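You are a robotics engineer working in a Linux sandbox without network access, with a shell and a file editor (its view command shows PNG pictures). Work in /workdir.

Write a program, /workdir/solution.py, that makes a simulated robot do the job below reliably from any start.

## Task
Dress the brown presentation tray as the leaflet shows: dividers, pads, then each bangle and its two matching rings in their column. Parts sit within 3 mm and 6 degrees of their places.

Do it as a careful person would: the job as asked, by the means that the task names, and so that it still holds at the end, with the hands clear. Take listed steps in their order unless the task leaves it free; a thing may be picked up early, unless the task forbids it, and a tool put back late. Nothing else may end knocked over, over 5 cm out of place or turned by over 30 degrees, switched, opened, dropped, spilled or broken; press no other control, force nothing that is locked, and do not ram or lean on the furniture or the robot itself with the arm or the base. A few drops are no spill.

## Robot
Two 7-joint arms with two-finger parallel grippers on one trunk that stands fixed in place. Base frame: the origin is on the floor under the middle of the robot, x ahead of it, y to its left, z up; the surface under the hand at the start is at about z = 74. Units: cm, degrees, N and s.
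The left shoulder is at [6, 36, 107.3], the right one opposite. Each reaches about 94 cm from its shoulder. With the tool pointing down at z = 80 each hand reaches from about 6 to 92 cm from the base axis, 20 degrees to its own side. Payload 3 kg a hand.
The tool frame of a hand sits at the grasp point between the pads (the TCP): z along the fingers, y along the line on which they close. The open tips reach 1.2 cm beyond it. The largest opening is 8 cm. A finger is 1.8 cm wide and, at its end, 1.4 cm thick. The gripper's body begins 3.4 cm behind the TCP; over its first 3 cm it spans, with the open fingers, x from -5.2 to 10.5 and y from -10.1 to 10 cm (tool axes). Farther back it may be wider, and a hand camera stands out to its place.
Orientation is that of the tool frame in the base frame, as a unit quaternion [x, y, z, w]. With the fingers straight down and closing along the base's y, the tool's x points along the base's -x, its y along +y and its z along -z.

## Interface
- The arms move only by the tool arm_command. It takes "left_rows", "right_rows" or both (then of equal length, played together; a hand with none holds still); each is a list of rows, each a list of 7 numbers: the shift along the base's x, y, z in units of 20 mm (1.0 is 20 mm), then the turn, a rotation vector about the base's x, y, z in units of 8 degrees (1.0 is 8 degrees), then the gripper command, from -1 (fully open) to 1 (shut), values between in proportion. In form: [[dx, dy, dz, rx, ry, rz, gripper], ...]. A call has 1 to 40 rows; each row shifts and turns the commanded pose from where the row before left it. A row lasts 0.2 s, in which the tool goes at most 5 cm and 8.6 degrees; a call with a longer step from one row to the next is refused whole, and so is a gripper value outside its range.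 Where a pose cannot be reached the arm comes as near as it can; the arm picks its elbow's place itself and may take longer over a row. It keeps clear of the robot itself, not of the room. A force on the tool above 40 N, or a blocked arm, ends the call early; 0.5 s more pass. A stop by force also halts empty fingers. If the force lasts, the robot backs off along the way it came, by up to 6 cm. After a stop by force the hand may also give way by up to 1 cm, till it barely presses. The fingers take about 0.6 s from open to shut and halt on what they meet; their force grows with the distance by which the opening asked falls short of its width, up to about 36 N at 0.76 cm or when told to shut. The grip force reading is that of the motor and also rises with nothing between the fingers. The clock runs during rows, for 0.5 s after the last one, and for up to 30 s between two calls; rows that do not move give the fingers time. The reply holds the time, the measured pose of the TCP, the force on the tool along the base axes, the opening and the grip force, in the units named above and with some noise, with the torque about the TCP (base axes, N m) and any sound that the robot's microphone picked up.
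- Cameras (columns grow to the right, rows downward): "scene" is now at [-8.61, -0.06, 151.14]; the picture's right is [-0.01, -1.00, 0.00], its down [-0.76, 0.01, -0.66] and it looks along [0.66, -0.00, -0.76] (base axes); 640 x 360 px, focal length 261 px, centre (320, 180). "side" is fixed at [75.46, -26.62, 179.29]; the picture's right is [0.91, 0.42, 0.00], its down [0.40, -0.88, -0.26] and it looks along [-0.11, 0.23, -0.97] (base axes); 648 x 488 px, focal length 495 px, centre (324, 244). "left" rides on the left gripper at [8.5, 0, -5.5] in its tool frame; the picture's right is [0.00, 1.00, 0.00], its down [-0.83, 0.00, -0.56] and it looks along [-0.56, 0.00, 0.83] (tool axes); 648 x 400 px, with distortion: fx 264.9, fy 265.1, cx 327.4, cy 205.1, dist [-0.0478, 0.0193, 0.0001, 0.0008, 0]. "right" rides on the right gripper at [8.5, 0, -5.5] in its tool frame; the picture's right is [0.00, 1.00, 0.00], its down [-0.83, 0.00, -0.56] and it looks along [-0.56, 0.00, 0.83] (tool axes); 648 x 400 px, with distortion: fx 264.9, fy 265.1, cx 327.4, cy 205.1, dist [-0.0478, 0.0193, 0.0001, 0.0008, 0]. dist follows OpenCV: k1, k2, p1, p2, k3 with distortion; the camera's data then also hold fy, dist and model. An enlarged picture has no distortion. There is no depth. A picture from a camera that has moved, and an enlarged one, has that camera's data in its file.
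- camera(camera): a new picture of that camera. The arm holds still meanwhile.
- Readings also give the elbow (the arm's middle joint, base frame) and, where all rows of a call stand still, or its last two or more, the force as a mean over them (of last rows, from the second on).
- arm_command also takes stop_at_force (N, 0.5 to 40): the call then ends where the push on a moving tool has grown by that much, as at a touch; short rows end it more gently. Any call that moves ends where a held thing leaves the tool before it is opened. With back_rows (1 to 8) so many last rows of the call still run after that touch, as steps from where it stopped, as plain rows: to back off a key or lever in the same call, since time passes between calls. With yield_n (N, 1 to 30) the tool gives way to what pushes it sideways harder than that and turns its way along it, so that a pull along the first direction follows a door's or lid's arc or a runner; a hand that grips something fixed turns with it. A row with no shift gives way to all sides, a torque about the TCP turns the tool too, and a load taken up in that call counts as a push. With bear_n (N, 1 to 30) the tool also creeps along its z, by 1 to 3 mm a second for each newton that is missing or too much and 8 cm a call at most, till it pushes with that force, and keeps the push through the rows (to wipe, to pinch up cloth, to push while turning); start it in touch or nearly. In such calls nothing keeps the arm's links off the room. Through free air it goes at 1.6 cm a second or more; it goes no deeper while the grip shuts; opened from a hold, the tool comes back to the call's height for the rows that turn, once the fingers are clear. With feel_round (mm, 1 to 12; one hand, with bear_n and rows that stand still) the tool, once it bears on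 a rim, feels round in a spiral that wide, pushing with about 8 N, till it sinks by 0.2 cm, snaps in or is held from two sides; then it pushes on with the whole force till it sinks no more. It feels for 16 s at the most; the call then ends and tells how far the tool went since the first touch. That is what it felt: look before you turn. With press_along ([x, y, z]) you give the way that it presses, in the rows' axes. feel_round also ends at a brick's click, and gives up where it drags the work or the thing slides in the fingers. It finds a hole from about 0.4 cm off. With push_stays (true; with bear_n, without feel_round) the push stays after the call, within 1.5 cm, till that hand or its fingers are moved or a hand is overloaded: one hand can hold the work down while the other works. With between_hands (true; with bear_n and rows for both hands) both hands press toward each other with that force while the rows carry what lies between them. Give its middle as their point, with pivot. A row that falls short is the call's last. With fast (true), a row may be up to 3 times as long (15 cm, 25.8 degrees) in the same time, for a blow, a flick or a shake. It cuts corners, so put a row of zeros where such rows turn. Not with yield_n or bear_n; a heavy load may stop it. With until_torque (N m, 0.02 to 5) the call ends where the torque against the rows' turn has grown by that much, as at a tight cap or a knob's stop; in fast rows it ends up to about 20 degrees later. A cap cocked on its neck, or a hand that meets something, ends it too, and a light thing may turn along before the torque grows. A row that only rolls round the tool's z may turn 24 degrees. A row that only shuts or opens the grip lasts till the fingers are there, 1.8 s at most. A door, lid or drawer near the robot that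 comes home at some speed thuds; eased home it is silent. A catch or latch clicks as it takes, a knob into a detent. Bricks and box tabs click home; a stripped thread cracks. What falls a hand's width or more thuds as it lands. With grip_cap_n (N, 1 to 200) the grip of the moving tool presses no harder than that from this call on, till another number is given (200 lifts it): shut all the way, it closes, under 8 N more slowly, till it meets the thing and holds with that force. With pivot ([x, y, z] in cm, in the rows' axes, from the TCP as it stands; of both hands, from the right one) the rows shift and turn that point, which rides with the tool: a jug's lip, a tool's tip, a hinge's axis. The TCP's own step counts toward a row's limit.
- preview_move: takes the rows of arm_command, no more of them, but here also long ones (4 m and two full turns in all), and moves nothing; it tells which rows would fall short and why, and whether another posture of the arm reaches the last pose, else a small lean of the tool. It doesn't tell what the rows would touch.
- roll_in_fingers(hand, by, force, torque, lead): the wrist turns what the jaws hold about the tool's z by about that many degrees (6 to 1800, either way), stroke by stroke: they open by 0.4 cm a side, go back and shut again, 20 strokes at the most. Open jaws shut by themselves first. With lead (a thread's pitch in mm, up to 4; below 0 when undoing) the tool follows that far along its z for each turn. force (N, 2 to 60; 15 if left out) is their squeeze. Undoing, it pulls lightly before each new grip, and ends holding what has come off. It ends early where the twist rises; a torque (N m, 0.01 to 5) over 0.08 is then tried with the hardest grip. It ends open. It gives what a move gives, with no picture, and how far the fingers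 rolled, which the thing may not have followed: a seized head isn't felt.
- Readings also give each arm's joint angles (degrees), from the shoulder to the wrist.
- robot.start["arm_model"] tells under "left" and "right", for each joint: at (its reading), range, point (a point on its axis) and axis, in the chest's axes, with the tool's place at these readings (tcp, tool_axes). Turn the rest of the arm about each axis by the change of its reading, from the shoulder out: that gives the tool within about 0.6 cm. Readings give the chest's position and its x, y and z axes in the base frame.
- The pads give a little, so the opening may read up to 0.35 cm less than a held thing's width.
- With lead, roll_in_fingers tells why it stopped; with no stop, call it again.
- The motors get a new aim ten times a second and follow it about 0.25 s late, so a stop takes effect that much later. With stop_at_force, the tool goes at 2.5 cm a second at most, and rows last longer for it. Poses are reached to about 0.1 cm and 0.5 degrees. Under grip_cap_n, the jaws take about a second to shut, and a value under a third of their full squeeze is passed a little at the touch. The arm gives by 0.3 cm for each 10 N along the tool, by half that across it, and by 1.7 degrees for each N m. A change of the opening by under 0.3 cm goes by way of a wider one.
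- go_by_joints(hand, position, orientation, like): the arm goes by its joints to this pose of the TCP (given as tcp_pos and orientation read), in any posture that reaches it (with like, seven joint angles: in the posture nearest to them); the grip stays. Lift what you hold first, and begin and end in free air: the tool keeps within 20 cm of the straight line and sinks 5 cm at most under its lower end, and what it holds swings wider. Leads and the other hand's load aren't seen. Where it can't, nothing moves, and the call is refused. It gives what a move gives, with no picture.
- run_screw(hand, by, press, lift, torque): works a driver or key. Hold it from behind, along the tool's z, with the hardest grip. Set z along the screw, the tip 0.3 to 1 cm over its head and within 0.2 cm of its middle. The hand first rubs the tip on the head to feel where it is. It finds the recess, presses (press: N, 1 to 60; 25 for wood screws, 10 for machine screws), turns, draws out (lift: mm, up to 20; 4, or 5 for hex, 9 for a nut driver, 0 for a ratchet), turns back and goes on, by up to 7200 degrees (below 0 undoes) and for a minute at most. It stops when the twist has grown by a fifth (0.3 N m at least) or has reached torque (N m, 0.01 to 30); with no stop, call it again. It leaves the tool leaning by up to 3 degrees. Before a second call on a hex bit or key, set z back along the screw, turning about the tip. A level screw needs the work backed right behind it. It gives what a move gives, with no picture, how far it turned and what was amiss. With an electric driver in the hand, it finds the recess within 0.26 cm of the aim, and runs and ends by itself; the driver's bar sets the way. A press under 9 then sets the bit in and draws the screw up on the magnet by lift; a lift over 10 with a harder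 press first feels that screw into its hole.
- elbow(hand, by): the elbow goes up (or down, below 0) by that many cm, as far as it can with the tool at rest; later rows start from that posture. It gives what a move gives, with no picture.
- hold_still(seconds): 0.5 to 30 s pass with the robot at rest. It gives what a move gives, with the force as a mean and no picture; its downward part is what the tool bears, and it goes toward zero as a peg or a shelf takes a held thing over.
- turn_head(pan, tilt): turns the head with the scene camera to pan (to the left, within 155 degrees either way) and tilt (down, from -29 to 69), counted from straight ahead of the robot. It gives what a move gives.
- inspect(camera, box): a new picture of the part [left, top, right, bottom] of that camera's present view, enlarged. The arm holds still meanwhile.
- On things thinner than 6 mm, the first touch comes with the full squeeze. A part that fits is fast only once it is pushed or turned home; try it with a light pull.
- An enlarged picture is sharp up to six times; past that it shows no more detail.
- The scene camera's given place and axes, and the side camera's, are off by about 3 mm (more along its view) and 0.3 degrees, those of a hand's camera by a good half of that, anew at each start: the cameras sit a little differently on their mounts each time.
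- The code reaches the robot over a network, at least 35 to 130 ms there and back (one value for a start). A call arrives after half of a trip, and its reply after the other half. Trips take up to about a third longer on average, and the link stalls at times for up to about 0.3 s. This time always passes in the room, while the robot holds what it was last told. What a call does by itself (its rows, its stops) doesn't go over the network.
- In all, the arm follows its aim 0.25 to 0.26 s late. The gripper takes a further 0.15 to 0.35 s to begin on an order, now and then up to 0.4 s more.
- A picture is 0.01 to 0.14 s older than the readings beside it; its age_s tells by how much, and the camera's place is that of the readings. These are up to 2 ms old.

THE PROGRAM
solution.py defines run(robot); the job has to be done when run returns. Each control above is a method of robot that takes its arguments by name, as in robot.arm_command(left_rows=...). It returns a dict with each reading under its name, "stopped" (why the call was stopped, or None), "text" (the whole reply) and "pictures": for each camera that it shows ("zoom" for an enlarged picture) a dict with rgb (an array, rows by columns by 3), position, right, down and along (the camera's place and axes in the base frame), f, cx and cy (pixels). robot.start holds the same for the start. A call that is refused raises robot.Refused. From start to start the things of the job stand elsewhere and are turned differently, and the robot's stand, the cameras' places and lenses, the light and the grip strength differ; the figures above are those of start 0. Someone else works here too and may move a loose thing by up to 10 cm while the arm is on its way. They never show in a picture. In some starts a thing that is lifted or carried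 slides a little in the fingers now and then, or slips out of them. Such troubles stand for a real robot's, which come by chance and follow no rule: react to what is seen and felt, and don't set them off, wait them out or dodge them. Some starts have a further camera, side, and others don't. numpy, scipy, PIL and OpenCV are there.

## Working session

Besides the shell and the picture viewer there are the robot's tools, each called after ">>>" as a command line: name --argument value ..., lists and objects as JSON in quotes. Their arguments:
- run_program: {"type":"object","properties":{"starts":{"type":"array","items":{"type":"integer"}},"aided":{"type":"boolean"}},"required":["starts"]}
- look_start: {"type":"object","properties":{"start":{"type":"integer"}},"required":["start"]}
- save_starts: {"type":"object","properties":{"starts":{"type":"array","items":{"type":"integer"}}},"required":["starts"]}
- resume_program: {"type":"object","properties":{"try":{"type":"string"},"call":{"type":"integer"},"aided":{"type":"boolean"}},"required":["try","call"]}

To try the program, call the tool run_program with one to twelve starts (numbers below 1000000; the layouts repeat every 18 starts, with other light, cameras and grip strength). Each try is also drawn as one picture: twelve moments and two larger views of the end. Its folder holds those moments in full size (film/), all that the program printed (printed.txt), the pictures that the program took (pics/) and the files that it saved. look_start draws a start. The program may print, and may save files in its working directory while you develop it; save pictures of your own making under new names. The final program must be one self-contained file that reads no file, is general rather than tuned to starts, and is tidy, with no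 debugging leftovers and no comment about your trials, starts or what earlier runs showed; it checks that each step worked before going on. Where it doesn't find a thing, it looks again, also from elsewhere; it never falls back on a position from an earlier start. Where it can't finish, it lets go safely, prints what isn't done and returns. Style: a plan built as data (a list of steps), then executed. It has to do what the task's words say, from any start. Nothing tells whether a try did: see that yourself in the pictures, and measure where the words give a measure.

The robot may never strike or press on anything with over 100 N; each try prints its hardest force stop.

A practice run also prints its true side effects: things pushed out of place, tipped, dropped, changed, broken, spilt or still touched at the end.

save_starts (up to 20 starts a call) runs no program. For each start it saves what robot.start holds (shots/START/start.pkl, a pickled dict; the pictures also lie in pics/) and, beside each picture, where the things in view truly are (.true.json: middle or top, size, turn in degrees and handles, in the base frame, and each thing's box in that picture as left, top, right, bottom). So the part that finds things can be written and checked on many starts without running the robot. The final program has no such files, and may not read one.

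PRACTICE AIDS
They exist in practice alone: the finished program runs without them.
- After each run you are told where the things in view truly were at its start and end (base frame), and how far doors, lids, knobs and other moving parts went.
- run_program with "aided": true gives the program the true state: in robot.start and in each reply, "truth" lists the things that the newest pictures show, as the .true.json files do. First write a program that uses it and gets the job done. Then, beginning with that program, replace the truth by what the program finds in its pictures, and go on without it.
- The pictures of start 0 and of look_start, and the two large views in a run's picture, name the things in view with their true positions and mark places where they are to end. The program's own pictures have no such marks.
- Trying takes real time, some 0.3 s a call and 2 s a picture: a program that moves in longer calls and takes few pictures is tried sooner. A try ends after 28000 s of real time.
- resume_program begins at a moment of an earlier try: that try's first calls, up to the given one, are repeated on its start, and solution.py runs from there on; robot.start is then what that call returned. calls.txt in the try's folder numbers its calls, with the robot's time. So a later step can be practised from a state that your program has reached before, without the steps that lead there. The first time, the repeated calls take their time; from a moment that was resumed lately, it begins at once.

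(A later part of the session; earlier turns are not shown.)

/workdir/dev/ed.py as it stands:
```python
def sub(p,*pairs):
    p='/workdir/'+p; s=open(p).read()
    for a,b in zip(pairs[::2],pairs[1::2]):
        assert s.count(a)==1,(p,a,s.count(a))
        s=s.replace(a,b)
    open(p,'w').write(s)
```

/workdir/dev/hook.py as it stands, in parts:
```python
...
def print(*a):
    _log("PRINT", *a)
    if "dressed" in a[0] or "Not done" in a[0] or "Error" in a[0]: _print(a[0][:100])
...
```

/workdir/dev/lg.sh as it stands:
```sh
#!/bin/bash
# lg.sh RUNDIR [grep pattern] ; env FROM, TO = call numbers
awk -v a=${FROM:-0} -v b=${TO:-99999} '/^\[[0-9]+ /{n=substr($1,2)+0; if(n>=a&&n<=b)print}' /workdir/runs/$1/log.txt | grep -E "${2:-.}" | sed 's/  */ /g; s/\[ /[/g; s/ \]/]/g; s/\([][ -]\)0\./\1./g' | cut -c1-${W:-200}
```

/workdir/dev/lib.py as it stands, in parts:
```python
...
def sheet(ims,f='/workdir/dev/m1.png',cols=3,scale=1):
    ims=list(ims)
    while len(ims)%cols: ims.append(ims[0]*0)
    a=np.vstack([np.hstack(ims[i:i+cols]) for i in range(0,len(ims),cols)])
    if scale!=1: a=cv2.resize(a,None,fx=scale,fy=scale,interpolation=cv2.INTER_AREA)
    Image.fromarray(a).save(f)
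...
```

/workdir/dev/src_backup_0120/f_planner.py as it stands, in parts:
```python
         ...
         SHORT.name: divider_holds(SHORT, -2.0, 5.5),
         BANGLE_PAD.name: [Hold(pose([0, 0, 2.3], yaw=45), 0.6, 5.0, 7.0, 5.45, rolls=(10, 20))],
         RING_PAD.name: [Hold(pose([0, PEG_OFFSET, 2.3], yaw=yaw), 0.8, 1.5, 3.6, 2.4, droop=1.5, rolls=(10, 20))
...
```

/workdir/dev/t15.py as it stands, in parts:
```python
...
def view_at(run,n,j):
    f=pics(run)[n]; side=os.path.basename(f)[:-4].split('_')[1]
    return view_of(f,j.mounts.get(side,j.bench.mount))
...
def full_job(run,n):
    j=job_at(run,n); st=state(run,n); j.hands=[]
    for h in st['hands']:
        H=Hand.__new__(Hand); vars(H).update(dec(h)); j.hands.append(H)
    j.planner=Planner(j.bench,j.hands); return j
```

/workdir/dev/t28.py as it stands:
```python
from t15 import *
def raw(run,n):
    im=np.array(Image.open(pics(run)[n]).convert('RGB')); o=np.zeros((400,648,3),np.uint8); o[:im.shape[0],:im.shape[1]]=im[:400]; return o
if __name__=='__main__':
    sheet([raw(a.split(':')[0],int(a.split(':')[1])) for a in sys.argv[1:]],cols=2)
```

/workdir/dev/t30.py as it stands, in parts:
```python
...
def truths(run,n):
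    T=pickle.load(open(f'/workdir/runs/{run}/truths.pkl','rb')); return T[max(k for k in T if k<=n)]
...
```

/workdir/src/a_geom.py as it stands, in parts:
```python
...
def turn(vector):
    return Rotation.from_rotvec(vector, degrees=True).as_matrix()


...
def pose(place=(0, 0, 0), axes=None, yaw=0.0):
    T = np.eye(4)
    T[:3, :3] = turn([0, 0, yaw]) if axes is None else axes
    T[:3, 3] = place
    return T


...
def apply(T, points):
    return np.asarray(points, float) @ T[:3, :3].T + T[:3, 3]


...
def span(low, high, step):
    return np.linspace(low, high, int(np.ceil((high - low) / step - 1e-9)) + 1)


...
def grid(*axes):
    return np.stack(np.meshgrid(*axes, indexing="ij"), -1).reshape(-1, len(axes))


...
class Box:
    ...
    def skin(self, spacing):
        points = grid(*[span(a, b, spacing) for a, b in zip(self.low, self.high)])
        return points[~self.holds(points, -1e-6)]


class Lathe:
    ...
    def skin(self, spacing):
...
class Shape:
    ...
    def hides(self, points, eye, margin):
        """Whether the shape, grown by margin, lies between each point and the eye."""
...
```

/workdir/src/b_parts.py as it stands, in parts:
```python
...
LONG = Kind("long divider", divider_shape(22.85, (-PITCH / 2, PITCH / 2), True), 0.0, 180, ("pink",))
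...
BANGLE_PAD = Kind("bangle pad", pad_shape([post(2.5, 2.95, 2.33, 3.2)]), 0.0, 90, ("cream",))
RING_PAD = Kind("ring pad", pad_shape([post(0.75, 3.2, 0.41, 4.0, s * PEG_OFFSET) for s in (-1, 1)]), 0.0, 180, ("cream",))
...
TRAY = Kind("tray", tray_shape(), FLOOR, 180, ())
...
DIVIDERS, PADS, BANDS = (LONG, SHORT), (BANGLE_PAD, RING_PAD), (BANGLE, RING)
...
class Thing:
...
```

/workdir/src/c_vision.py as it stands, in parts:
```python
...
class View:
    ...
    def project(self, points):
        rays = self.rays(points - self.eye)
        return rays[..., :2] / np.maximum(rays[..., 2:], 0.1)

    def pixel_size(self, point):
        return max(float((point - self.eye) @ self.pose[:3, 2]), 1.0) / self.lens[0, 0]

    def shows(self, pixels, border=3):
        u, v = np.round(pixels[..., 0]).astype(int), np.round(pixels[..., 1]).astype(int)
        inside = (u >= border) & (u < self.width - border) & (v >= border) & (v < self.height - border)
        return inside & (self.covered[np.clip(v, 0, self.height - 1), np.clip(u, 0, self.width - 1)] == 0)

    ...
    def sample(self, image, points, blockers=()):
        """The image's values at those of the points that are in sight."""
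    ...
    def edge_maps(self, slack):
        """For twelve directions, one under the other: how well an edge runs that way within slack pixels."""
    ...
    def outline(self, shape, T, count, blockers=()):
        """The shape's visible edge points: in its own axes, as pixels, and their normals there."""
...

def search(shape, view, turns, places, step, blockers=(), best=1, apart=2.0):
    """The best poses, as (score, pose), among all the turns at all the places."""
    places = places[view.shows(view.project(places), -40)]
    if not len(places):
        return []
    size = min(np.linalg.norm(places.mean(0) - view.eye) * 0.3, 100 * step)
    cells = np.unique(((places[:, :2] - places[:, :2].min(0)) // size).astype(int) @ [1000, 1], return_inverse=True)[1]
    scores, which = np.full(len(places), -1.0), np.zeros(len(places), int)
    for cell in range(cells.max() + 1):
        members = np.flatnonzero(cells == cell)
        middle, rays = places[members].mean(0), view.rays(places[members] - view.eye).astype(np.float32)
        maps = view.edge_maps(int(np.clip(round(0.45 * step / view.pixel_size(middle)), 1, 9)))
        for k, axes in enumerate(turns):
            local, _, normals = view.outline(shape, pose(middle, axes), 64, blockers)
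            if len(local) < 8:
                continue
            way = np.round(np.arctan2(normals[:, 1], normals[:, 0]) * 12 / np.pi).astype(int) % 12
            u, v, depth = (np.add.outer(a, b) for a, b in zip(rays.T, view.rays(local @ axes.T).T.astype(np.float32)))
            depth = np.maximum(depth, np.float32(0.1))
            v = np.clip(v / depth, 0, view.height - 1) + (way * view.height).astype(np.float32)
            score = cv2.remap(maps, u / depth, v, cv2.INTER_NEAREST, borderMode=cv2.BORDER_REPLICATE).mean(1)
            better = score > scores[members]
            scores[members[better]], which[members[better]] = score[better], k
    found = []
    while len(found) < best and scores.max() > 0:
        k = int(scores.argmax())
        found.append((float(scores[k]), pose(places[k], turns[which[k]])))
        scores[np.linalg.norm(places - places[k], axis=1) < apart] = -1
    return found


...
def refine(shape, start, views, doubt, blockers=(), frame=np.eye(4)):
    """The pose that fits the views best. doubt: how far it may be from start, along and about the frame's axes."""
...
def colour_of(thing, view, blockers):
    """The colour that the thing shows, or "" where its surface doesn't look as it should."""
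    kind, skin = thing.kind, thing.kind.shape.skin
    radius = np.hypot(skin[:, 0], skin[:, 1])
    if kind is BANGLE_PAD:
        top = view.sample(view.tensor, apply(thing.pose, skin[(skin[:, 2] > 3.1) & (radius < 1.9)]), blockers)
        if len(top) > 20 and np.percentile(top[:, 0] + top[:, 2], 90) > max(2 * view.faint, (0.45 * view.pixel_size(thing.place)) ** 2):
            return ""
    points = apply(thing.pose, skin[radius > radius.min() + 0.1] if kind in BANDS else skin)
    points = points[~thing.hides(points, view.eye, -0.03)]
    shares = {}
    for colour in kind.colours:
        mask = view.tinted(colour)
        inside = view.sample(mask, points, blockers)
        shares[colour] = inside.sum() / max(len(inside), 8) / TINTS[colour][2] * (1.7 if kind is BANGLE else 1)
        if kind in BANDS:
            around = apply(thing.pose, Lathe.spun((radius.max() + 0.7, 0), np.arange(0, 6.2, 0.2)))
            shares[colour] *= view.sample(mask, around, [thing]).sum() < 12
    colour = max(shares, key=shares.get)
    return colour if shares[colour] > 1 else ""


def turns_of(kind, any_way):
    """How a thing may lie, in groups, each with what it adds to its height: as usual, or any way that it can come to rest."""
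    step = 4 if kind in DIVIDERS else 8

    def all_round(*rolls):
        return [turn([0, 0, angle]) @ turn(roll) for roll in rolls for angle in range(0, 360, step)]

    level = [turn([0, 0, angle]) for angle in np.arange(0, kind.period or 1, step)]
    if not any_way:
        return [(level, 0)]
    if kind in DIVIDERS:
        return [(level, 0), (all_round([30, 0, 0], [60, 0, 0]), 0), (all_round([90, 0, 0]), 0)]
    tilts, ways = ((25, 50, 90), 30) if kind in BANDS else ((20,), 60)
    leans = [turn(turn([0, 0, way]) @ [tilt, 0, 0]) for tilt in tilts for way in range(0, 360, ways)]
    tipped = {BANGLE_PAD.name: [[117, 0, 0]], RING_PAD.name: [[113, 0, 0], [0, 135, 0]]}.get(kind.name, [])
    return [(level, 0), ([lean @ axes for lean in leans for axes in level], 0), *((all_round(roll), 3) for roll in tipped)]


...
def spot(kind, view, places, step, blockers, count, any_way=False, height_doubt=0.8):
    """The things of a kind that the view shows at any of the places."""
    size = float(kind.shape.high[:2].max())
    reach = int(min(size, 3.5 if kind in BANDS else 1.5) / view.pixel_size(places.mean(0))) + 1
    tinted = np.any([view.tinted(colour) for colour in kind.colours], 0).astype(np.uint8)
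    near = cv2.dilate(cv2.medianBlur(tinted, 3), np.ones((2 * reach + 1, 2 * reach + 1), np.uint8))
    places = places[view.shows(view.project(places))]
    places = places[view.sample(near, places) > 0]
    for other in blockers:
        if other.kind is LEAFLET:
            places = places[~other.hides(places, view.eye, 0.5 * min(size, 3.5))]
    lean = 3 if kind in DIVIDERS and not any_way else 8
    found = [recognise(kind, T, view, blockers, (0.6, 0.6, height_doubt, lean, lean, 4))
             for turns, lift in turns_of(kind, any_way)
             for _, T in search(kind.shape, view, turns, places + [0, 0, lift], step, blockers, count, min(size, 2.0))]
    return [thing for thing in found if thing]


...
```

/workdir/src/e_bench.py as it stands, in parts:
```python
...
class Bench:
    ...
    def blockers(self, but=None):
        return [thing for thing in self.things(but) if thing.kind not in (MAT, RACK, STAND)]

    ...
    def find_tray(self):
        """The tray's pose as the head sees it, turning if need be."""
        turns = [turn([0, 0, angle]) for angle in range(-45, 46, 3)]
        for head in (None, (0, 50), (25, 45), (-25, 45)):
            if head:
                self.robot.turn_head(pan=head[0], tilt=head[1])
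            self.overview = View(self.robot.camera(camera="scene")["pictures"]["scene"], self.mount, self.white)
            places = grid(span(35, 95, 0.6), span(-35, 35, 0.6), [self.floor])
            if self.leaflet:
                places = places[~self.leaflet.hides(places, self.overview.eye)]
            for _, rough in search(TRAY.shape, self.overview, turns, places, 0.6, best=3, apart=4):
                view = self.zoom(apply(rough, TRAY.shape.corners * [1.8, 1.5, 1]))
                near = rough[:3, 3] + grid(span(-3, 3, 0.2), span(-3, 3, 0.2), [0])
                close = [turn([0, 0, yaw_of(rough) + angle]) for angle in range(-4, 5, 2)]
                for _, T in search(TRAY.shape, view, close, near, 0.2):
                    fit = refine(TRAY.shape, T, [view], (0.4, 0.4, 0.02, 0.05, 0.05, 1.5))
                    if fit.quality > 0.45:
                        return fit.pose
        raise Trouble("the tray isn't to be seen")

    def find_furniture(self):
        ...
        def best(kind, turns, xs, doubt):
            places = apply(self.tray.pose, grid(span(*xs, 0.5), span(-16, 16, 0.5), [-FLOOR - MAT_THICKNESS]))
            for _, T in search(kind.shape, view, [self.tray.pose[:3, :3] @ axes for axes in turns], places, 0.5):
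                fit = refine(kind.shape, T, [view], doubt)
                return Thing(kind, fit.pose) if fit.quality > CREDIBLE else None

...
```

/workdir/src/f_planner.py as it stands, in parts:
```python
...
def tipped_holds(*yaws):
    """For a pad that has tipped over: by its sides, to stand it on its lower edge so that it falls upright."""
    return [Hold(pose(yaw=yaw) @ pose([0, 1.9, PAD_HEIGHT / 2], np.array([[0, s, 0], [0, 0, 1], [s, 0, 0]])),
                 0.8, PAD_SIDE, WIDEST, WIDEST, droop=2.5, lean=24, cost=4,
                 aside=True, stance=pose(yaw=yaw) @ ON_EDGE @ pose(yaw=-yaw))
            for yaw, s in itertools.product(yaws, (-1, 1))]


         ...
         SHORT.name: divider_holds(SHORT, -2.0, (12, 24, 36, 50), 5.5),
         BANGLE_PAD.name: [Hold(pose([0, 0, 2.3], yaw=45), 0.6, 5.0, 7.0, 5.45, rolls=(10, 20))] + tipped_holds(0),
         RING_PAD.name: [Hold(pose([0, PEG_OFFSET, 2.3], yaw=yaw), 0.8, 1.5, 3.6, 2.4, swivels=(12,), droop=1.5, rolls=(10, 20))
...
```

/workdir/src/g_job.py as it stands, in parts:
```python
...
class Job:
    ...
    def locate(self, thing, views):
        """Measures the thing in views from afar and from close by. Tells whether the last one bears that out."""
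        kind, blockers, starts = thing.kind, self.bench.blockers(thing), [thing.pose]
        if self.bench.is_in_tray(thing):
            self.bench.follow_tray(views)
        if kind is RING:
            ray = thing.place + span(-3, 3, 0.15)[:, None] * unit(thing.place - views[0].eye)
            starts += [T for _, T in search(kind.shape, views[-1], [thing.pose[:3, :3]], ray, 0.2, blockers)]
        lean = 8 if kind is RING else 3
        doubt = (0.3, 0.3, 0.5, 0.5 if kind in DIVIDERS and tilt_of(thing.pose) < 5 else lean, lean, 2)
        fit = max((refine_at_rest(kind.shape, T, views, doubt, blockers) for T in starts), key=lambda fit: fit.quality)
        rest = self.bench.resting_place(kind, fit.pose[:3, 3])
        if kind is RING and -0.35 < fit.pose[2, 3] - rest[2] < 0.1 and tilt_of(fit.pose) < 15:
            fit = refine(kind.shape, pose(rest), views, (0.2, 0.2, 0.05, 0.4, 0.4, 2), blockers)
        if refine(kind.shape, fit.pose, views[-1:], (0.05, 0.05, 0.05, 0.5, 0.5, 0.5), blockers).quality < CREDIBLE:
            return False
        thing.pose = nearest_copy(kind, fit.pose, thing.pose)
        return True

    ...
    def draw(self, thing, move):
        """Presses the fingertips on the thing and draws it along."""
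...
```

```bash
cd /workdir; for s in 120 122 124 125; do echo == $s; W=130 dev/lg.sh 020_start$s "FORCED (DROP|TIP)|TROUBLE|aside|in_place|SOUND" | sed -E 's/\[[-. 0-9]+\] q.*//' ; done
```

```text
== 120
[63 141s] in_place long divider True 
[97 269s] in_place left short divider True 
[119 322s] in_place right short divider True 
[136 355s] in_place left bangle pad True 
[148 374s] TROUBLE stopped in row 7 (left hand): the held thing left the tool 
[167 408s] in_place middle bangle pad True 
[180 432s] TROUBLE it slipped out of the fingers 
[194 475s] aside [51.04 -19.99 74.] yaw -92.2 tilt .3
[214 513s] in_place right bangle pad True 
[232 548s] in_place left ring pad True 
[244 566s] TROUBLE stopped in row 8 (left hand): the held thing left the tool 
[250 602s] TROUBLE no hand can bring it there 
[272 668s] in_place middle ring pad True 
[285 699s] FORCED TIP [48.53 -4.99 73.93]
[288 703s] TROUBLE forced drop 
[304 761s] TROUBLE stopped in row 8 (right hand): the held thing left the tool 
[324 824s] in_place right ring pad True 
== 122
[63 122s] in_place long divider True 
[85 160s] in_place left short divider True 
[95 177s] SOUND ['heard: thud']
[96 178s] FORCED DROP row 6 [77.16 -29.92 88.58]
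[99 182s] TROUBLE forced drop 
[136 269s] in_place right short divider True 
[149 295s] FORCED TIP [48.7 6.92 73.93]
[152 300s] TROUBLE forced drop 
[155 304s] TROUBLE it isn't where it was 
[171 347s] in_place left bangle pad True 
[187 374s] in_place middle bangle pad True 
[207 439s] TROUBLE it isn't where it was 
[241 531s] TROUBLE it isn't where it was 
[275 609s] TROUBLE no hand can bring it there 
[278 645s] TROUBLE it isn't where it was 
[313 722s] TROUBLE no hand can bring it there 
[316 761s] TROUBLE no hand can bring it there 
[319 777s] TROUBLE it isn't where it was 
[353 847s] TROUBLE no hand can bring it there 
[366 911s] FORCED TIP [48.8 -1.89 73.93]
[369 915s] TROUBLE forced drop 
[385 975s] aside [48.84 -4.83 74.05] yaw -90.4 tilt .3
[406 1012s] in_place left ring pad True 
[424 1046s] in_place middle ring pad True 
[440 1075s] in_place right ring pad True 
== 124
[51 99s] FORCED DROP row 1 [71.79 -22.5 82.22]
[54 103s] TROUBLE forced drop 
[79 142s] in_place long divider True 
[101 182s] in_place left short divider True 
[123 223s] in_place right short divider True 
[140 254s] in_place left bangle pad True 
[153 284s] FORCED TIP [38.33 5.24 73.98]
[156 289s] TROUBLE forced drop 
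[159 293s] TROUBLE it isn't where it was 
[175 332s] in_place middle bangle pad True 
[215 409s] TROUBLE the fingers closed to .02 cm 
[218 412s] TROUBLE it isn't where it was 
[260 542s] TROUBLE it isn't where it was 
[318 713s] TROUBLE it doesn't show clearly 
[325 758s] TROUBLE it isn't where it was 
[382 940s] TROUBLE it doesn't show clearly 
[385 943s] TROUBLE it isn't where it was 
[461 1125s] TROUBLE the fingers closed to .0 cm 
[476 1156s] FORCED TIP [38.21 -9.64 73.98]
[479 1160s] TROUBLE forced drop 
[495 1212s] aside [41.24 -9.62 73.83] yaw -90.3 tilt .0
[515 1242s] in_place left ring pad True 
[535 1274s] in_place middle ring pad True 
[553 1305s] in_place right ring pad True 
== 125
[61 112s] in_place long divider True 
[83 154s] in_place left short divider True 
[105 196s] in_place right short divider True 
[123 227s] in_place left bangle pad True 
[136 254s] FORCED TIP [42.57 -.39 73.93]
[139 258s] TROUBLE forced drop 
[142 263s] TROUBLE it isn't where it was 
[158 302s] in_place middle bangle pad True 
[215 454s] TROUBLE it isn't where it was 
[251 537s] TROUBLE no hand can bring it there 
[254 569s] TROUBLE no hand can bring it there 
[257 585s] TROUBLE no hand can bring it there 
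[260 599s] TROUBLE no hand can bring it there 
[263 613s] TROUBLE no hand can bring it there 
[266 628s] TROUBLE no hand can bring it there 
[269 641s] TROUBLE no hand can bring it there 
[285 680s] in_place left ring pad True 
[301 705s] in_place middle ring pad True 
[314 734s] FORCED TIP [48.7 11.59 73.93]
[317 739s] TROUBLE forced drop 
[331 793s] aside [48.62 5.53 74.25] yaw -91.4 tilt .2
[346 820s] TROUBLE the fingers met something on the way down 
[357 838s] TROUBLE the fingers met something on the way down 
[367 855s] TROUBLE the fingers met something on the way down 
[377 870s] TROUBLE the fingers met something on the way down 
[387 888s] TROUBLE the fingers met something on the way down 
```

```bash
cd /workdir && for s in 121 123; do echo == $s; W=150 FROM=41 TO=115 dev/lg.sh 020_start$s | grep -vE "tray True|PRINT|STEP|elbow" | head -42; done
```

```text
== 121
[41 46s] choose right cost 2.3/1.6 pick [77.06 -22.71 77.33] yaw 89.4 tilt 15.6 put [67.41 4.84 77.58] yaw 89.9 tilt 16.0 
[44 85s] sight [76.85 -22.59 75.27] yaw 89.9 tilt .2 q .72 est-true [-.06 -.08 .02]
[46 90s] near True [76.84 -22.59 75.27] yaw 89.9 tilt .0 [.8, .91] est-true [-.06 -.09 .02]
[48 94s] feel False off [.01 -.03 -.04] f [.4 .2 -.7]
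[49 95s] took w .24 err [-.03 -.03 -.03] f [.8 -.3 .3]
[51 99s] FORCED DROP row 8 [72.13 -8.93 84.54]
[54 104s] TROUBLE forced drop 
[58 108s] sight [70.98 -7.33 75.23] yaw 94.0 tilt 77.8 q .47 est-true [.9 2.11 -1.71] TILT 91 z 77.2
[60 141s] choose left cost 9.7/2.0 pick [71.53 2.87 77.08] yaw -87.9 tilt 12.4 put [60.22 8. 96.08] yaw 180.0 tilt 45.0 FLAT
[63 146s] TROUBLE it isn't where it was 
[70 181s] survey 17 
[92 239s] survey 18 pl 70,-6 .48
[94 245s] choose right cost 18.6/0.0 pick [69.57 -6.28 77.59] yaw 94.7 tilt 2.9 put [67.41 4.93 77.6] yaw 89.9 tilt .0 
[97 249s] sight [74.2 -10.35 75.44] yaw 86.2 tilt 72.6 q .54 est-true [1.71 -1.01 -2.13] TILT 91 z 77.2
[99 283s] choose left cost 9.7/2.8 pick [71.73 -.29 77.43] yaw -87.1 tilt 17.4 put [39.59 7.99 96.07] yaw 3.3 tilt 45.6 FLAT
[101 288s] near False [74.2 -10.35 75.44] yaw 86.2 tilt 72.6 [.28, .14] est-true [1.71 -1.01 -2.13] TILT 91 z 77.2
[102 288s] choose left cost 9.6/2.8 pick [71.73 -.29 77.43] yaw -87.1 tilt 17.4 put [39.59 7.99 96.07] yaw 3.3 tilt 45.6 FLAT
[105 293s] sight [74.01 -10. 75.56] yaw 84.4 tilt 63.7 q .62 est-true [1.59 -.64 -2.2] TILT 91 z 77.2
[107 298s] near False [74.01 -10. 75.56] yaw 84.4 tilt 63.7 [.29, .04] est-true [1.59 -.64 -2.2] TILT 91 z 77.2
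[108 298s] choose left cost 17.0/7.8 pick [71.72 -.1 77.42] yaw -85.4 tilt 13.3 put [39.77 8.2 95.82] yaw .0 tilt 60.0 FLAT
[111 304s] sight [74.04 -10.02 75.56] yaw 83.9 tilt 61.7 q .62 est-true [1.64 -.65 -2.23] TILT 91 z 77.2
[113 309s] near False [74.04 -10.02 75.56] yaw 83.9 tilt 61.7 [.34, .13] est-true [1.64 -.65 -2.23] TILT 91 z 77.2
[114 309s] choose left cost 16.9/7.8 pick [71.72 -.11 77.39] yaw -85.5 tilt 15.1 put [39.77 8.2 95.82] yaw .0 tilt 60.0 FLAT
== 123
[41 48s] choose right cost .7/0.0 pick [76.91 -22.53 77.46] yaw 89.5 tilt .5 put [67.54 5.04 77.55] yaw 89.9 tilt .1 
[44 89s] sight [76.96 -22.47 75.21] yaw 89.9 tilt .6 q .67 est-true [.05 .03 -.04]
[46 94s] near True [76.98 -22.47 75.18] yaw 89.9 tilt .6 [.75, .86] est-true [.07 .03 -.07]
[48 99s] feel False off [.11 -.01 .03] f [.2 -.2 .1]
[49 100s] took w .25 err [.01 -.08 .03] f [-1.5 .7 -.4]
[51 104s] FORCED DROP row 7 [73.06 -11.01 84.58]
[54 108s] TROUBLE forced drop 
[58 112s] sight [76.21 -9.13 75.36] yaw 84.8 tilt 35.3 q .77 est-true [2.19 2.74 -1.62] TILT 7 z 78.0
[59 112s] choose right cost 9.7/8.5 pick [75.21 -9.02 77.14] yaw 84.7 tilt 3.3 put [67.54 5.04 77.55] yaw 89.9 tilt .1 
[62 138s] sight [73.99 -11.8 74.95] yaw 90.0 tilt 80.6 q .44 est-true [1.92 -.05 -3.25] TILT 7 z 78.0
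[64 172s] choose left cost 9.9/7.8 pick [75.58 -1.69 76.4] yaw -92.8 tilt 6.1 put [60.23 8.2 95.81] yaw 180.0 tilt 60.0 FLAT
[66 177s] near False [73.99 -11.8 74.95] yaw 90.0 tilt 80.6 [.25, .11] est-true [2.02 -.35 -5.55] TILT 17 z 80.3
[67 177s] choose left cost 9.8/7.8 pick [75.58 -1.69 76.4] yaw -92.8 tilt 6.1 put [60.23 8.2 95.81] yaw 180.0 tilt 60.0 FLAT
[70 182s] TROUBLE it isn't where it was 
[77 217s] survey 18 pl 73,-12 .45
[78 217s] choose right cost .8/0.0 pick [72.84 -11.94 77.12] yaw 83.5 tilt .1 put [67.54 5.04 77.55] yaw 89.9 tilt .1 
[81 229s] TROUBLE it isn't where it was 
[88 263s] survey 17 
[109 326s] survey 17 
[114 333s] survey 18 pl 59,4 .76
[115 333s] choose left cost 11.1/10.2 pick [60.12 14.67 77.14] yaw -90.2 tilt 1.9 put [60.23 7.44 96.39] yaw 180.0 tilt 15.0 FLAT
```

```bash
cd /workdir/dev && python t28.py 020_start121:58 020_start121:105 020_start123:58 020_start123:66 && python - <<'E'
from t30 import *
for r,ns in (('020_start121',(58,63,105)),('020_start123',(58,62,66,70,81,114,400))):
  for n in ns:
    print(r[-3:],n,[(t['centre'],t.get('tilt'),t.get('yaw')) for t in truths(r,n) if t['name'].startswith('long')])
E
```

```text
121 58 [([71.3, -9.4, 77.2], 91, -85.0)]
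121 63 [([71.3, -9.4, 77.2], 91, -85.0)]
121 105 [([71.3, -9.4, 77.2], 91, -85.0)]
123 58 [([73.3, -11.8, 78.0], 7, -90.0)]
123 62 [([73.3, -11.8, 78.0], 7, -90.0)]
123 66 [([73.2, -11.5, 80.3], 17, -91.0)]
123 70 [([71.9, -11.9, 76.9], 90, -89.0)]
123 81 [([71.9, -11.9, 76.9], 90, -89.0)]
123 114 [([71.9, -11.9, 76.9], 90, -89.0)]
123 400 [([71.9, -11.9, 76.9], 90, -89.0)]
```

View /workdir/dev/m1.png

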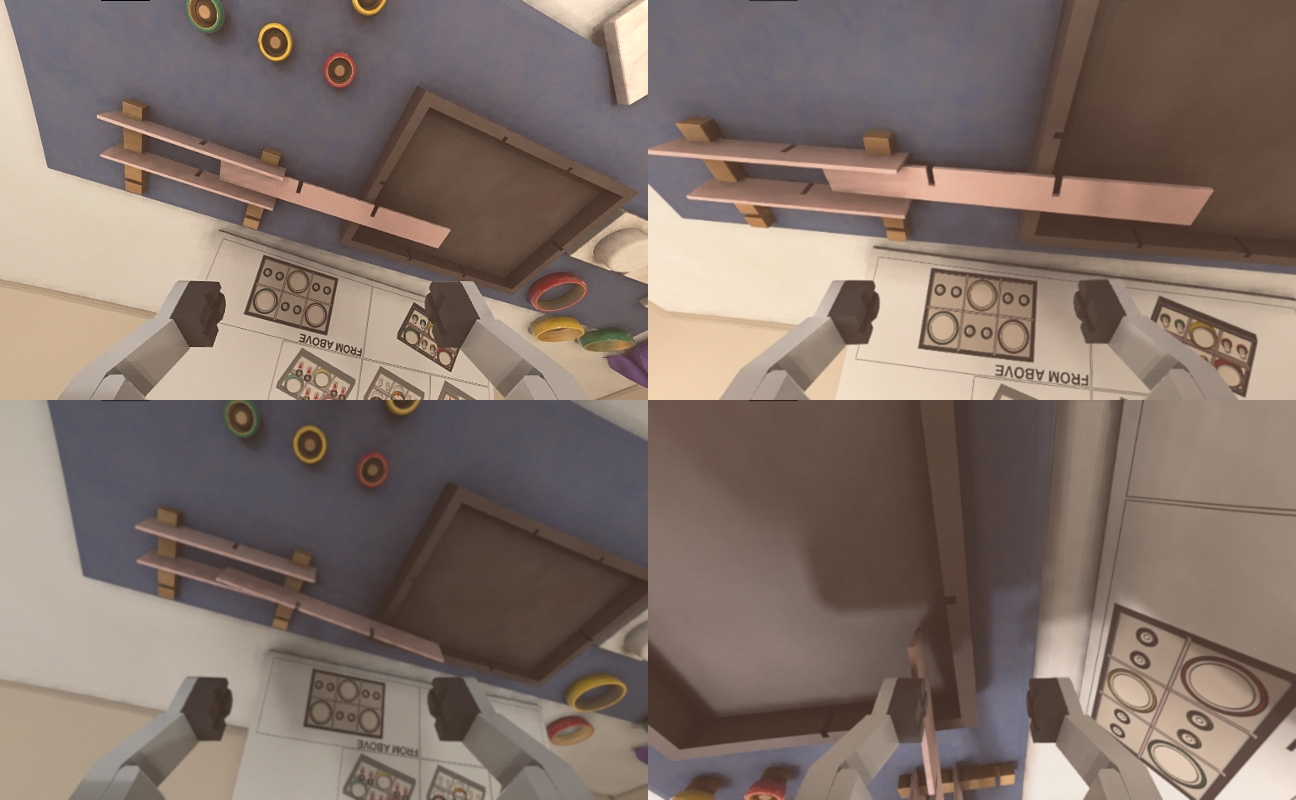

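```bash
cd /workdir/dev && python t28.py 020_start122:155 020_start124:159 020_start125:142 020_start125:343 && python - <<'E'
from t30 import *
for r,n in (('020_start122',155),('020_start124',159),('020_start125',142)):
    print(r[-3:],n,[(t['centre'],t.get('tilt'),t.get('yaw')) for t in truths(r,n) if t['name'].endswith('bangle pad') and t['centre'][0]<50])
E
W=150 FROM=215 TO=256 ./lg.sh 020_start125 | grep -vE "tray True|PRINT|STEP|elbow"; W=150 FROM=244 TO=304 ./lg.sh 020_start120 | grep -E "sight|near|TROUBLE|choose|survey|aside"
```

```text
[215 454s] TROUBLE it isn't where it was 
[222 476s] survey 12 
[244 530s] survey 12 
[251 537s] survey 13 cb 96,35 .56
[251 537s] TROUBLE no hand can bring it there 
[254 569s] sight [98.13 34.38 77.12] yaw 76.9 tilt 51.1 q .46 est-true [22.89 21.7 -1.01]
[254 569s] TROUBLE no hand can bring it there 
[244 566s] TROUBLE stopped in row 8 (left hand): the held thing left the tool 
[247 569s] sight [50.71 25.36 75.62] yaw -11.3 tilt 38.9 q .70 est-true [1.08 -.08 -1.96]
[248 569s] choose left cost 11.4/4.0 pick [52.82 25.32 76.68] yaw -4.2 tilt 51.3 put [48.47 -5.58 79.01] yaw -92.2 tilt 35.0 RELAY 
[250 602s] sight [50.77 25.29 74.85] yaw -13.6 tilt 4.7 q .84 est-true [.04 -.03 -3.19]
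[250 602s] TROUBLE no hand can bring it there 
[254 608s] sight [49.74 25.28 76.22] yaw -2.8 tilt 41.5 q .67 est-true [.2 -.07 -1.3]
[255 608s] choose left cost 6.5/4.0 pick [51.8 25.25 77.37] yaw -1.4 tilt 48.5 put [48.47 -5.58 79.01] yaw -92.2 tilt 35.0 RELAY 
[257 641s] sight [50.83 25.31 73.93] yaw -1.4 tilt .0 q .76 est-true [-.07 .01 -.03]
[258 641s] choose left cost 1.2/0.0 pick [50.88 27.11 76.63] yaw -91.4 tilt .0 put [76.52 1.78 78.25] yaw -92.2 tilt .1 
[261 647s] near True [50.83 25.28 73.86] yaw -1.5 tilt .8 [.64, .6] est-true [-.06 -.05 -.1]
[273 668s] choose left cost 1.0/0.0 pick [57.98 37.34 77.63] yaw -57.8 tilt .4 put [68.65 -9.06 78.23] yaw -92.2 tilt .1 
[275 672s] sight [57.17 38.63 74.93] yaw 31.8 tilt .1 q .67 est-true [-.04 -.07 -.03]
[277 675s] near True [57.18 38.62 74.9] yaw 31.8 tilt .3 [.67, .68] est-true [-.03 -.07 -.06]
[288 703s] TROUBLE forced drop 
[291 708s] sight [56.11 -2.21 74.67] yaw 112.4 tilt 13.0 q .64 est-true [.05 -.18 -.14] TILT 12 z 76.8
[293 741s] choose right cost 1.6/0.0 pick [53.88 -2.86 76.93] yaw 22.4 tilt 13.0 put [68.65 -9.06 78.23] yaw 87.8 tilt .1 
[295 745s] sight [56.07 -2.05 74.68] yaw 112.4 tilt 11.6 q .65 est-true [.06 -.08 -.12] TILT 12 z 76.8
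[297 748s] near True [56.07 -2.05 74.69] yaw 112.3 tilt 11.9 [.64, .65] est-true [.05 -.07 -.11] TILT 12 z 76.8
[304 761s] TROUBLE stopped in row 8 (right hand): the held thing left the tool Traceback (most recent call last):
  File "/workdir/dev/t28.py", line 5, in <module>
    sheet([raw(a.split(':')[0],int(a.split(':')[1])) for a in sys.argv[1:]],cols=2)
           ~~~^^^^^^^^^^^^^^^^^^^^^^^^^^^^^^^^^^^^^^
  File "/workdir/dev/t28.py", line 3, in raw
    im=np.array(Image.open(pics(run)[n]).convert('RGB')); o=np.zeros((400,648,3),np.uint8); o[:im.shape[0],:im.shape[1]]=im[:400]; return o
                           ~~~~~~~~~^^^
KeyError: 343
```

View /workdir/dev/m1.png

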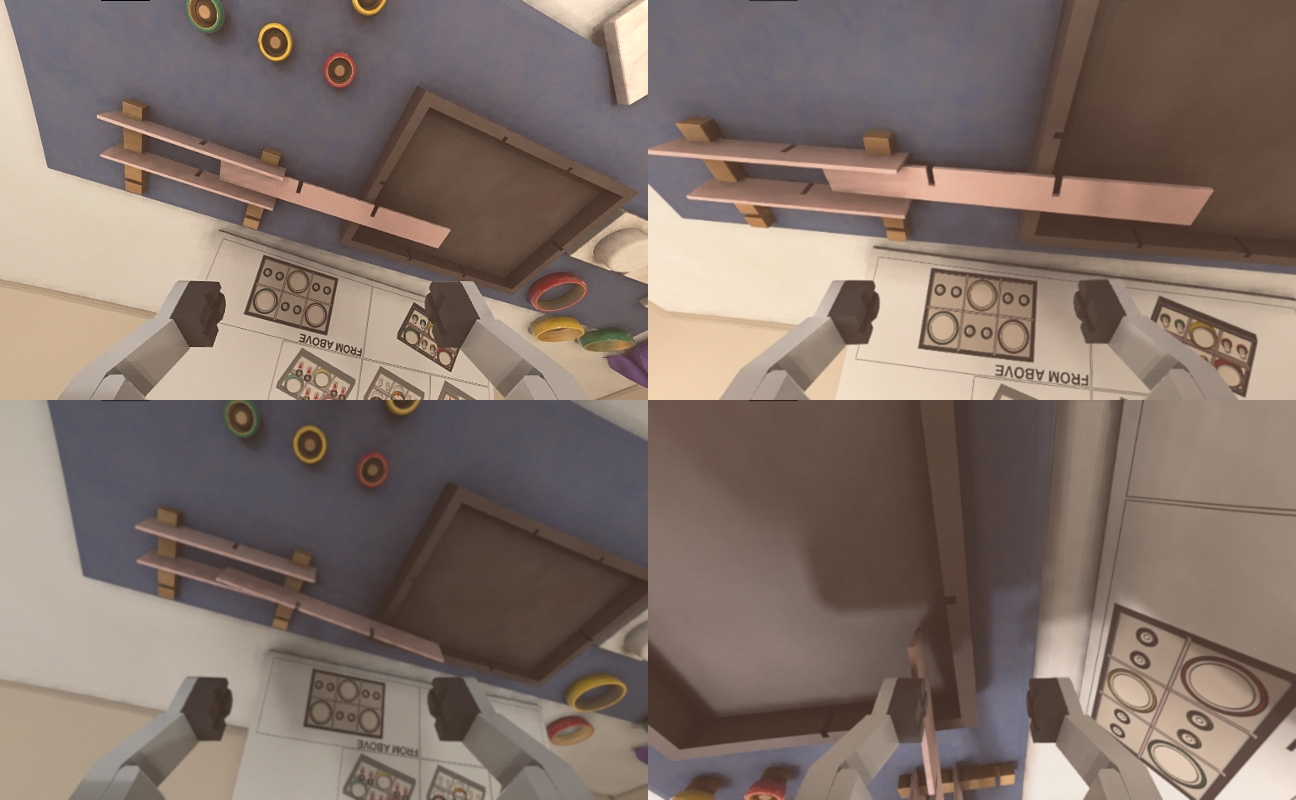

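```bash
cd /workdir/dev && python t28.py 020_start122:155 020_start124:159 020_start125:142 020_start120:247 && python - <<'E'
from t30 import *
for r,n in (('020_start122',155),('020_start124',159),('020_start125',142)):
    print(r[-3:],n,[(t['centre'],t.get('tilt'),t.get('yaw')) for t in truths(r,n) if t['name'].endswith('bangle pad') and t['centre'][0]<50])
E
```

```text
122 155 [([45.5, 4.7, 75.6], 180, -27.0)]
124 159 [([35.2, 3.4, 75.6], 180, -96.0)]
125 142 [([39.5, -2.2, 75.6], 180, -108.0)]
```

View /workdir/dev/m1.png

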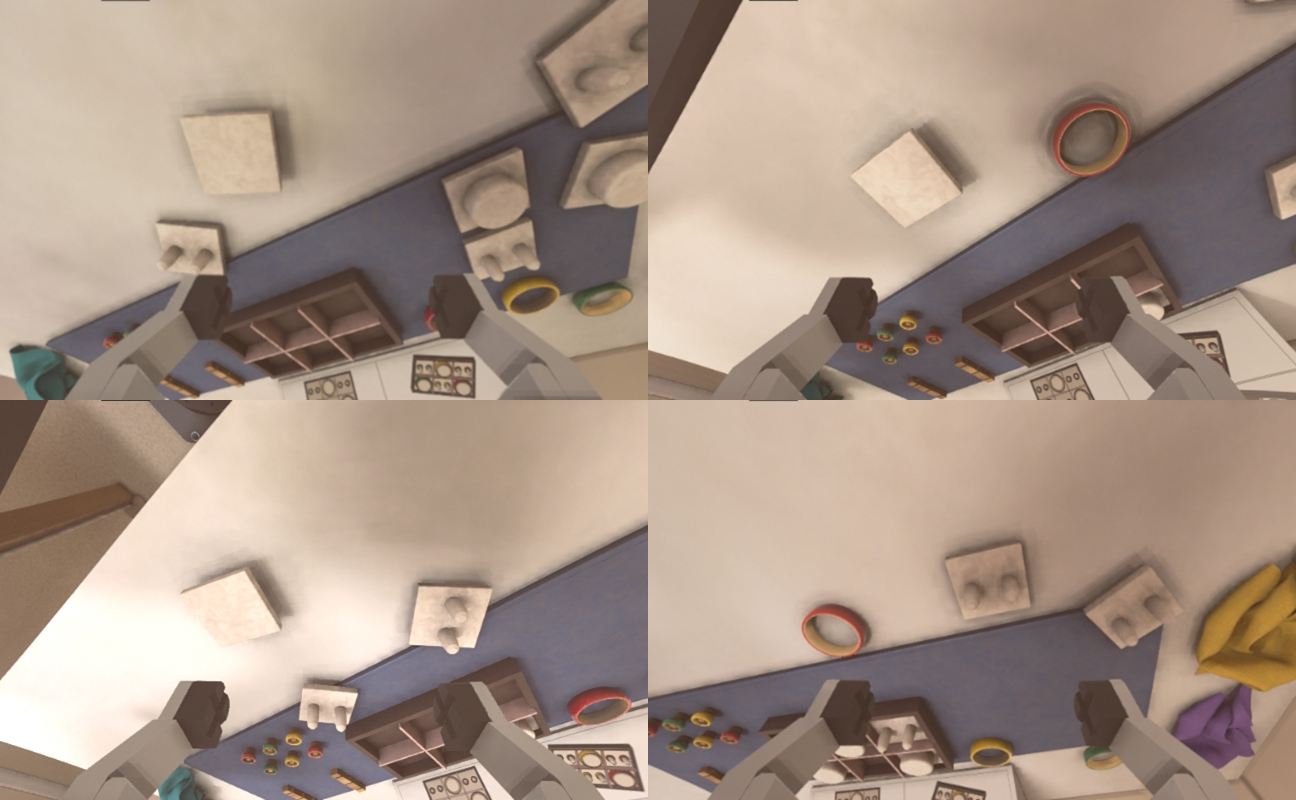

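```bash
cd /workdir/dev && python - <<'E'
from ed import sub
sub('src/c_vision.py',
'''def search(shape, view, turns, places, step, blockers=(), best=1, apart=2.0):
    """The best poses, as (score, pose), among all the turns at all the places."""
    places = places[view.shows(view.project(places), -40)]
    if not len(places):
        return []
    size = min(np.linalg.norm(places.mean(0) - view.eye) * 0.3, 100 * step)
    cells = np.unique(((places[:, :2] - places[:, :2].min(0)) // size).astype(int) @ [1000, 1], return_inverse=True)[1]
    scores, which = np.full(len(places), -1.0), np.zeros(len(places), int)
    for cell in range(cells.max() + 1):
        members = np.flatnonzero(cells == cell)
        middle, rays = places[members].mean(0), view.rays(places[members] - view.eye).astype(np.float32)
        maps = view.edge_maps(int(np.clip(round(0.45 * step / view.pixel_size(middle)), 1, 9)))
        for k, axes in enumerate(turns):
            local, _, normals = view.outline(shape, pose(middle, axes), 64, blockers)
            if len(local) < 8:
                continue
            way = np.round(np.arctan2(normals[:, 1], normals[:, 0]) * 12 / np.pi).astype(int) % 12
            u, v, depth = (np.add.outer(a, b) for a, b in zip(rays.T, view.rays(local @ axes.T).T.astype(np.float32)))
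            depth = np.maximum(depth, np.float32(0.1))
            v = np.clip(v / depth, 0, view.height - 1) + (way * view.height).astype(np.float32)
            score = cv2.remap(maps, u / depth, v, cv2.INTER_NEAREST, borderMode=cv2.BORDER_REPLICATE).mean(1)
            better = score > scores[members]
            scores[members[better]], which[members[better]] = score[better], k
    found = []
    while len(found) < best and scores.max() > 0:
        k = int(scores.argmax())
        found.append((float(scores[k]), pose(places[k], turns[which[k]])))
        scores[np.linalg.norm(places - places[k], axis=1) < apart] = -1
    return found
''','''def agreement(shape, view, axes, places, step, blockers):
    """How well the outline of a shape that is turned so lies on edges, at each of some places near each other."""
    middle, rays = places.mean(0), view.rays(places - view.eye).astype(np.float32)
    local, _, normals = view.outline(shape, pose(middle, axes), 64, blockers)
    if len(local) < 8:
        return np.zeros(len(places))
    maps = view.edge_maps(int(np.clip(round(0.45 * step / view.pixel_size(middle)), 1, 9)))
    way = np.round(np.arctan2(normals[:, 1], normals[:, 0]) * 12 / np.pi).astype(int) % 12
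    u, v, depth = (np.add.outer(a, b) for a, b in zip(rays.T, view.rays(local @ axes.T).T.astype(np.float32)))
    depth = np.maximum(depth, np.float32(0.1))
    v = np.clip(v / depth, 0, view.height - 1) + (way * view.height).astype(np.float32)
    return cv2.remap(maps, u / depth, v, cv2.INTER_NEAREST, borderMode=cv2.BORDER_REPLICATE).mean(1)


def search(shape, views, turns, places, step, blockers=(), best=1, apart=2.0):
    """The best poses among all the turns at all the places."""
    places = places[views[0].shows(views[0].project(places), -40)]
    if not len(places):
        return []
    size = min(np.linalg.norm(places.mean(0) - views[0].eye) * 0.3, 100 * step)
    cells = np.unique(((places[:, :2] - places[:, :2].min(0)) // size).astype(int) @ [1000, 1], return_inverse=True)[1]
    scores, which = np.zeros(len(places)), np.zeros(len(places), int)
    for cell in range(cells.max() + 1):
        members = np.flatnonzero(cells == cell)
        for k, axes in enumerate(turns):
            score = sum(agreement(shape, view, axes, places[members], step, blockers) for view in views)
            better = score > scores[members]
            scores[members[better]], which[members[better]] = score[better], k
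    found = []
    while len(found) < best and scores.max() > 0:
        k = int(scores.argmax())
        found.append(pose(places[k], turns[which[k]]))
        scores[np.linalg.norm(places - places[k], axis=1) < apart] = 0
    return found
''',
'''    if kind is BANGLE_PAD:
        top = view.sample(view.tensor, apply(thing.pose, skin[(skin[:, 2] > 3.1) & (radius < 1.9)]), blockers)
        if len(top) > 20 and np.percentile(top[:, 0] + top[:, 2], 90) > max(2 * view.faint, (0.45 * view.pixel_size(thing.place)) ** 2):
            return ""
    points = apply(thing.pose, skin[radius > radius.min() + 0.1] if kind in BANDS else skin)
    points = points[~thing.hides(points, view.eye, -0.03)]
''','''    points = apply(thing.pose, skin)
    facing = ~thing.hides(points, view.eye, -0.03)
    if kind in PADS:
        blank = (skin[:, 2] > 3.1) & (radius < 1.9) if kind is BANGLE_PAD else (skin[:, 2] < 0.1) & (radius < 2.9)
        contrast = view.sample(view.tensor, points[blank & facing], blockers) @ [1, 0, 1]
        if len(contrast) > 20 and np.percentile(contrast, 90) > max(2 * view.faint, (0.45 * view.pixel_size(thing.place)) ** 2):
            return ""
    points = points[facing & (radius > radius.min() + 0.1) if kind in BANDS else facing]
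''',
'''    tipped = {BANGLE_PAD.name: [[117, 0, 0]], RING_PAD.name: [[113, 0, 0], [0, 135, 0]]}.get(kind.name, [])
    return [(level, 0), ([lean @ axes for lean in leans for axes in level], 0), *((all_round(roll), 3) for roll in tipped)]
''','''    tipped = [(all_round([113, 0, 0]), 3), (all_round([0, 135, 0]), 3)] if kind is RING_PAD else []
    return [(level, 0), ([lean @ axes for lean in leans for axes in level], 0), *tipped]
''',
'''             for _, T in search(kind.shape, view, turns, places + [0, 0, lift], step, blockers, count, min(size, 2.0))]
    return [thing for thing in found if thing]
''','''             for T in search(kind.shape, [view], turns, places + [0, 0, lift], step, blockers, count, min(size, 2.0))]
    return [thing for thing in found if thing]


def triangulate(divider, views, blockers):
    """The best fit of a divider that may have come to rest on other things, sloping and rolled any way."""
    shape, yaw = divider.kind.shape, np.degrees(np.arctan2(divider.pose[1, 0], divider.pose[0, 0]))
    turns = [turn([0, 0, yaw + flip + swing]) @ turn([0, pitch, 0]) @ turn([roll, 0, 0])
             for flip, swing, pitch, roll in grid((0, 180), span(-9, 9, 3), span(-15, 15, 3), span(0, 120, 30))]
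    places = divider.place + grid(span(-3.5, 3.5, 0.5), span(-3.5, 3.5, 0.5), span(-2, 4, 0.5))
    starts = [divider.pose, *search(shape, views, turns, places, 0.6, blockers, 5, 1.0)]
    return max((refine(shape, T, views, (0.4, 0.4, 0.4, 12, 2, 2), blockers) for T in starts), key=lambda fit: fit.quality)
''')
sub('src/e_bench.py',
'for _, rough in search(TRAY.shape, self.overview, turns','for rough in search(TRAY.shape, [self.overview], turns',
'for _, T in search(TRAY.shape, view, close','for T in search(TRAY.shape, [view], close',
'for _, T in search(kind.shape, view, [self','for T in search(kind.shape, [view], [self')
sub('src/g_job.py','starts += [T for _, T in search(kind.shape, views[-1], [thing.pose[:3, :3]], ray, 0.2, blockers)]','starts += search(kind.shape, views[-1:], [thing.pose[:3, :3]], ray, 0.2, blockers)')
sub('src/f_planner.py',' rolls=(10, 20))] + tipped_holds(0),',' rolls=(10, 20))],')
E
cat > t33.py <<'E'
from t30 import *
ims=[]
for run,ns,start in (('020_start121',(58,105,63),([70.98,-7.33,75.23],94,78)),('020_start121',(58,97),([74.2,-10.35,75.44],86,72)),('020_start123',(58,62),([76.21,-9.13,75.36],85,35)),('020_start123',(81,70),([73,-12,75.36],83,0))):
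    j=full_job(run,ns[0]); b=j.bench; vs=[view_at(run,n,j) for n in ns]
    th=Thing(LONG,pose(start[0],turn([0,0,start[1]])@turn([start[2],0,0])),'pink'); bl=[t for t in b.blockers() if t.kind is not LONG]
    t0=time.time(); f=triangulate(th,vs,bl)
    print(round(time.time()-t0),round(f.quality,2),apply(f.pose,[0,0,1.25]),Rotation.from_matrix(f.pose[:3,:3]).as_euler('ZYX',degrees=True),[(t['centre'],t.get('tilt'),t.get('yaw')) for t in truths(run,ns[0]) if t['name'].startswith('long')])
    ims+=[draw(v,[(LONG.shape,f.pose)]) for v in vs[:2]]
sheet(ims,cols=2,scale=.9)
E
python t33.py
```

```text
26 0.56 [71.17 -9.32 77.22] [-84.86   6.69  94.89] [([71.3, -9.4, 77.2], 91, -85.0)]
16 0.71 [71.25 -9.41 77.16] [-85.03   6.6   89.08] [([71.3, -9.4, 77.2], 91, -85.0)]
15 0.74 [ 73.32 -11.76  77.91] [89.75 -6.81 -0.55] [([73.3, -11.8, 78.0], 7, -90.0)]
36 0.57 [ 71.99 -11.96  76.87] [-88.91   6.87  89.05] [([71.9, -11.9, 76.9], 90, -89.0)]
```

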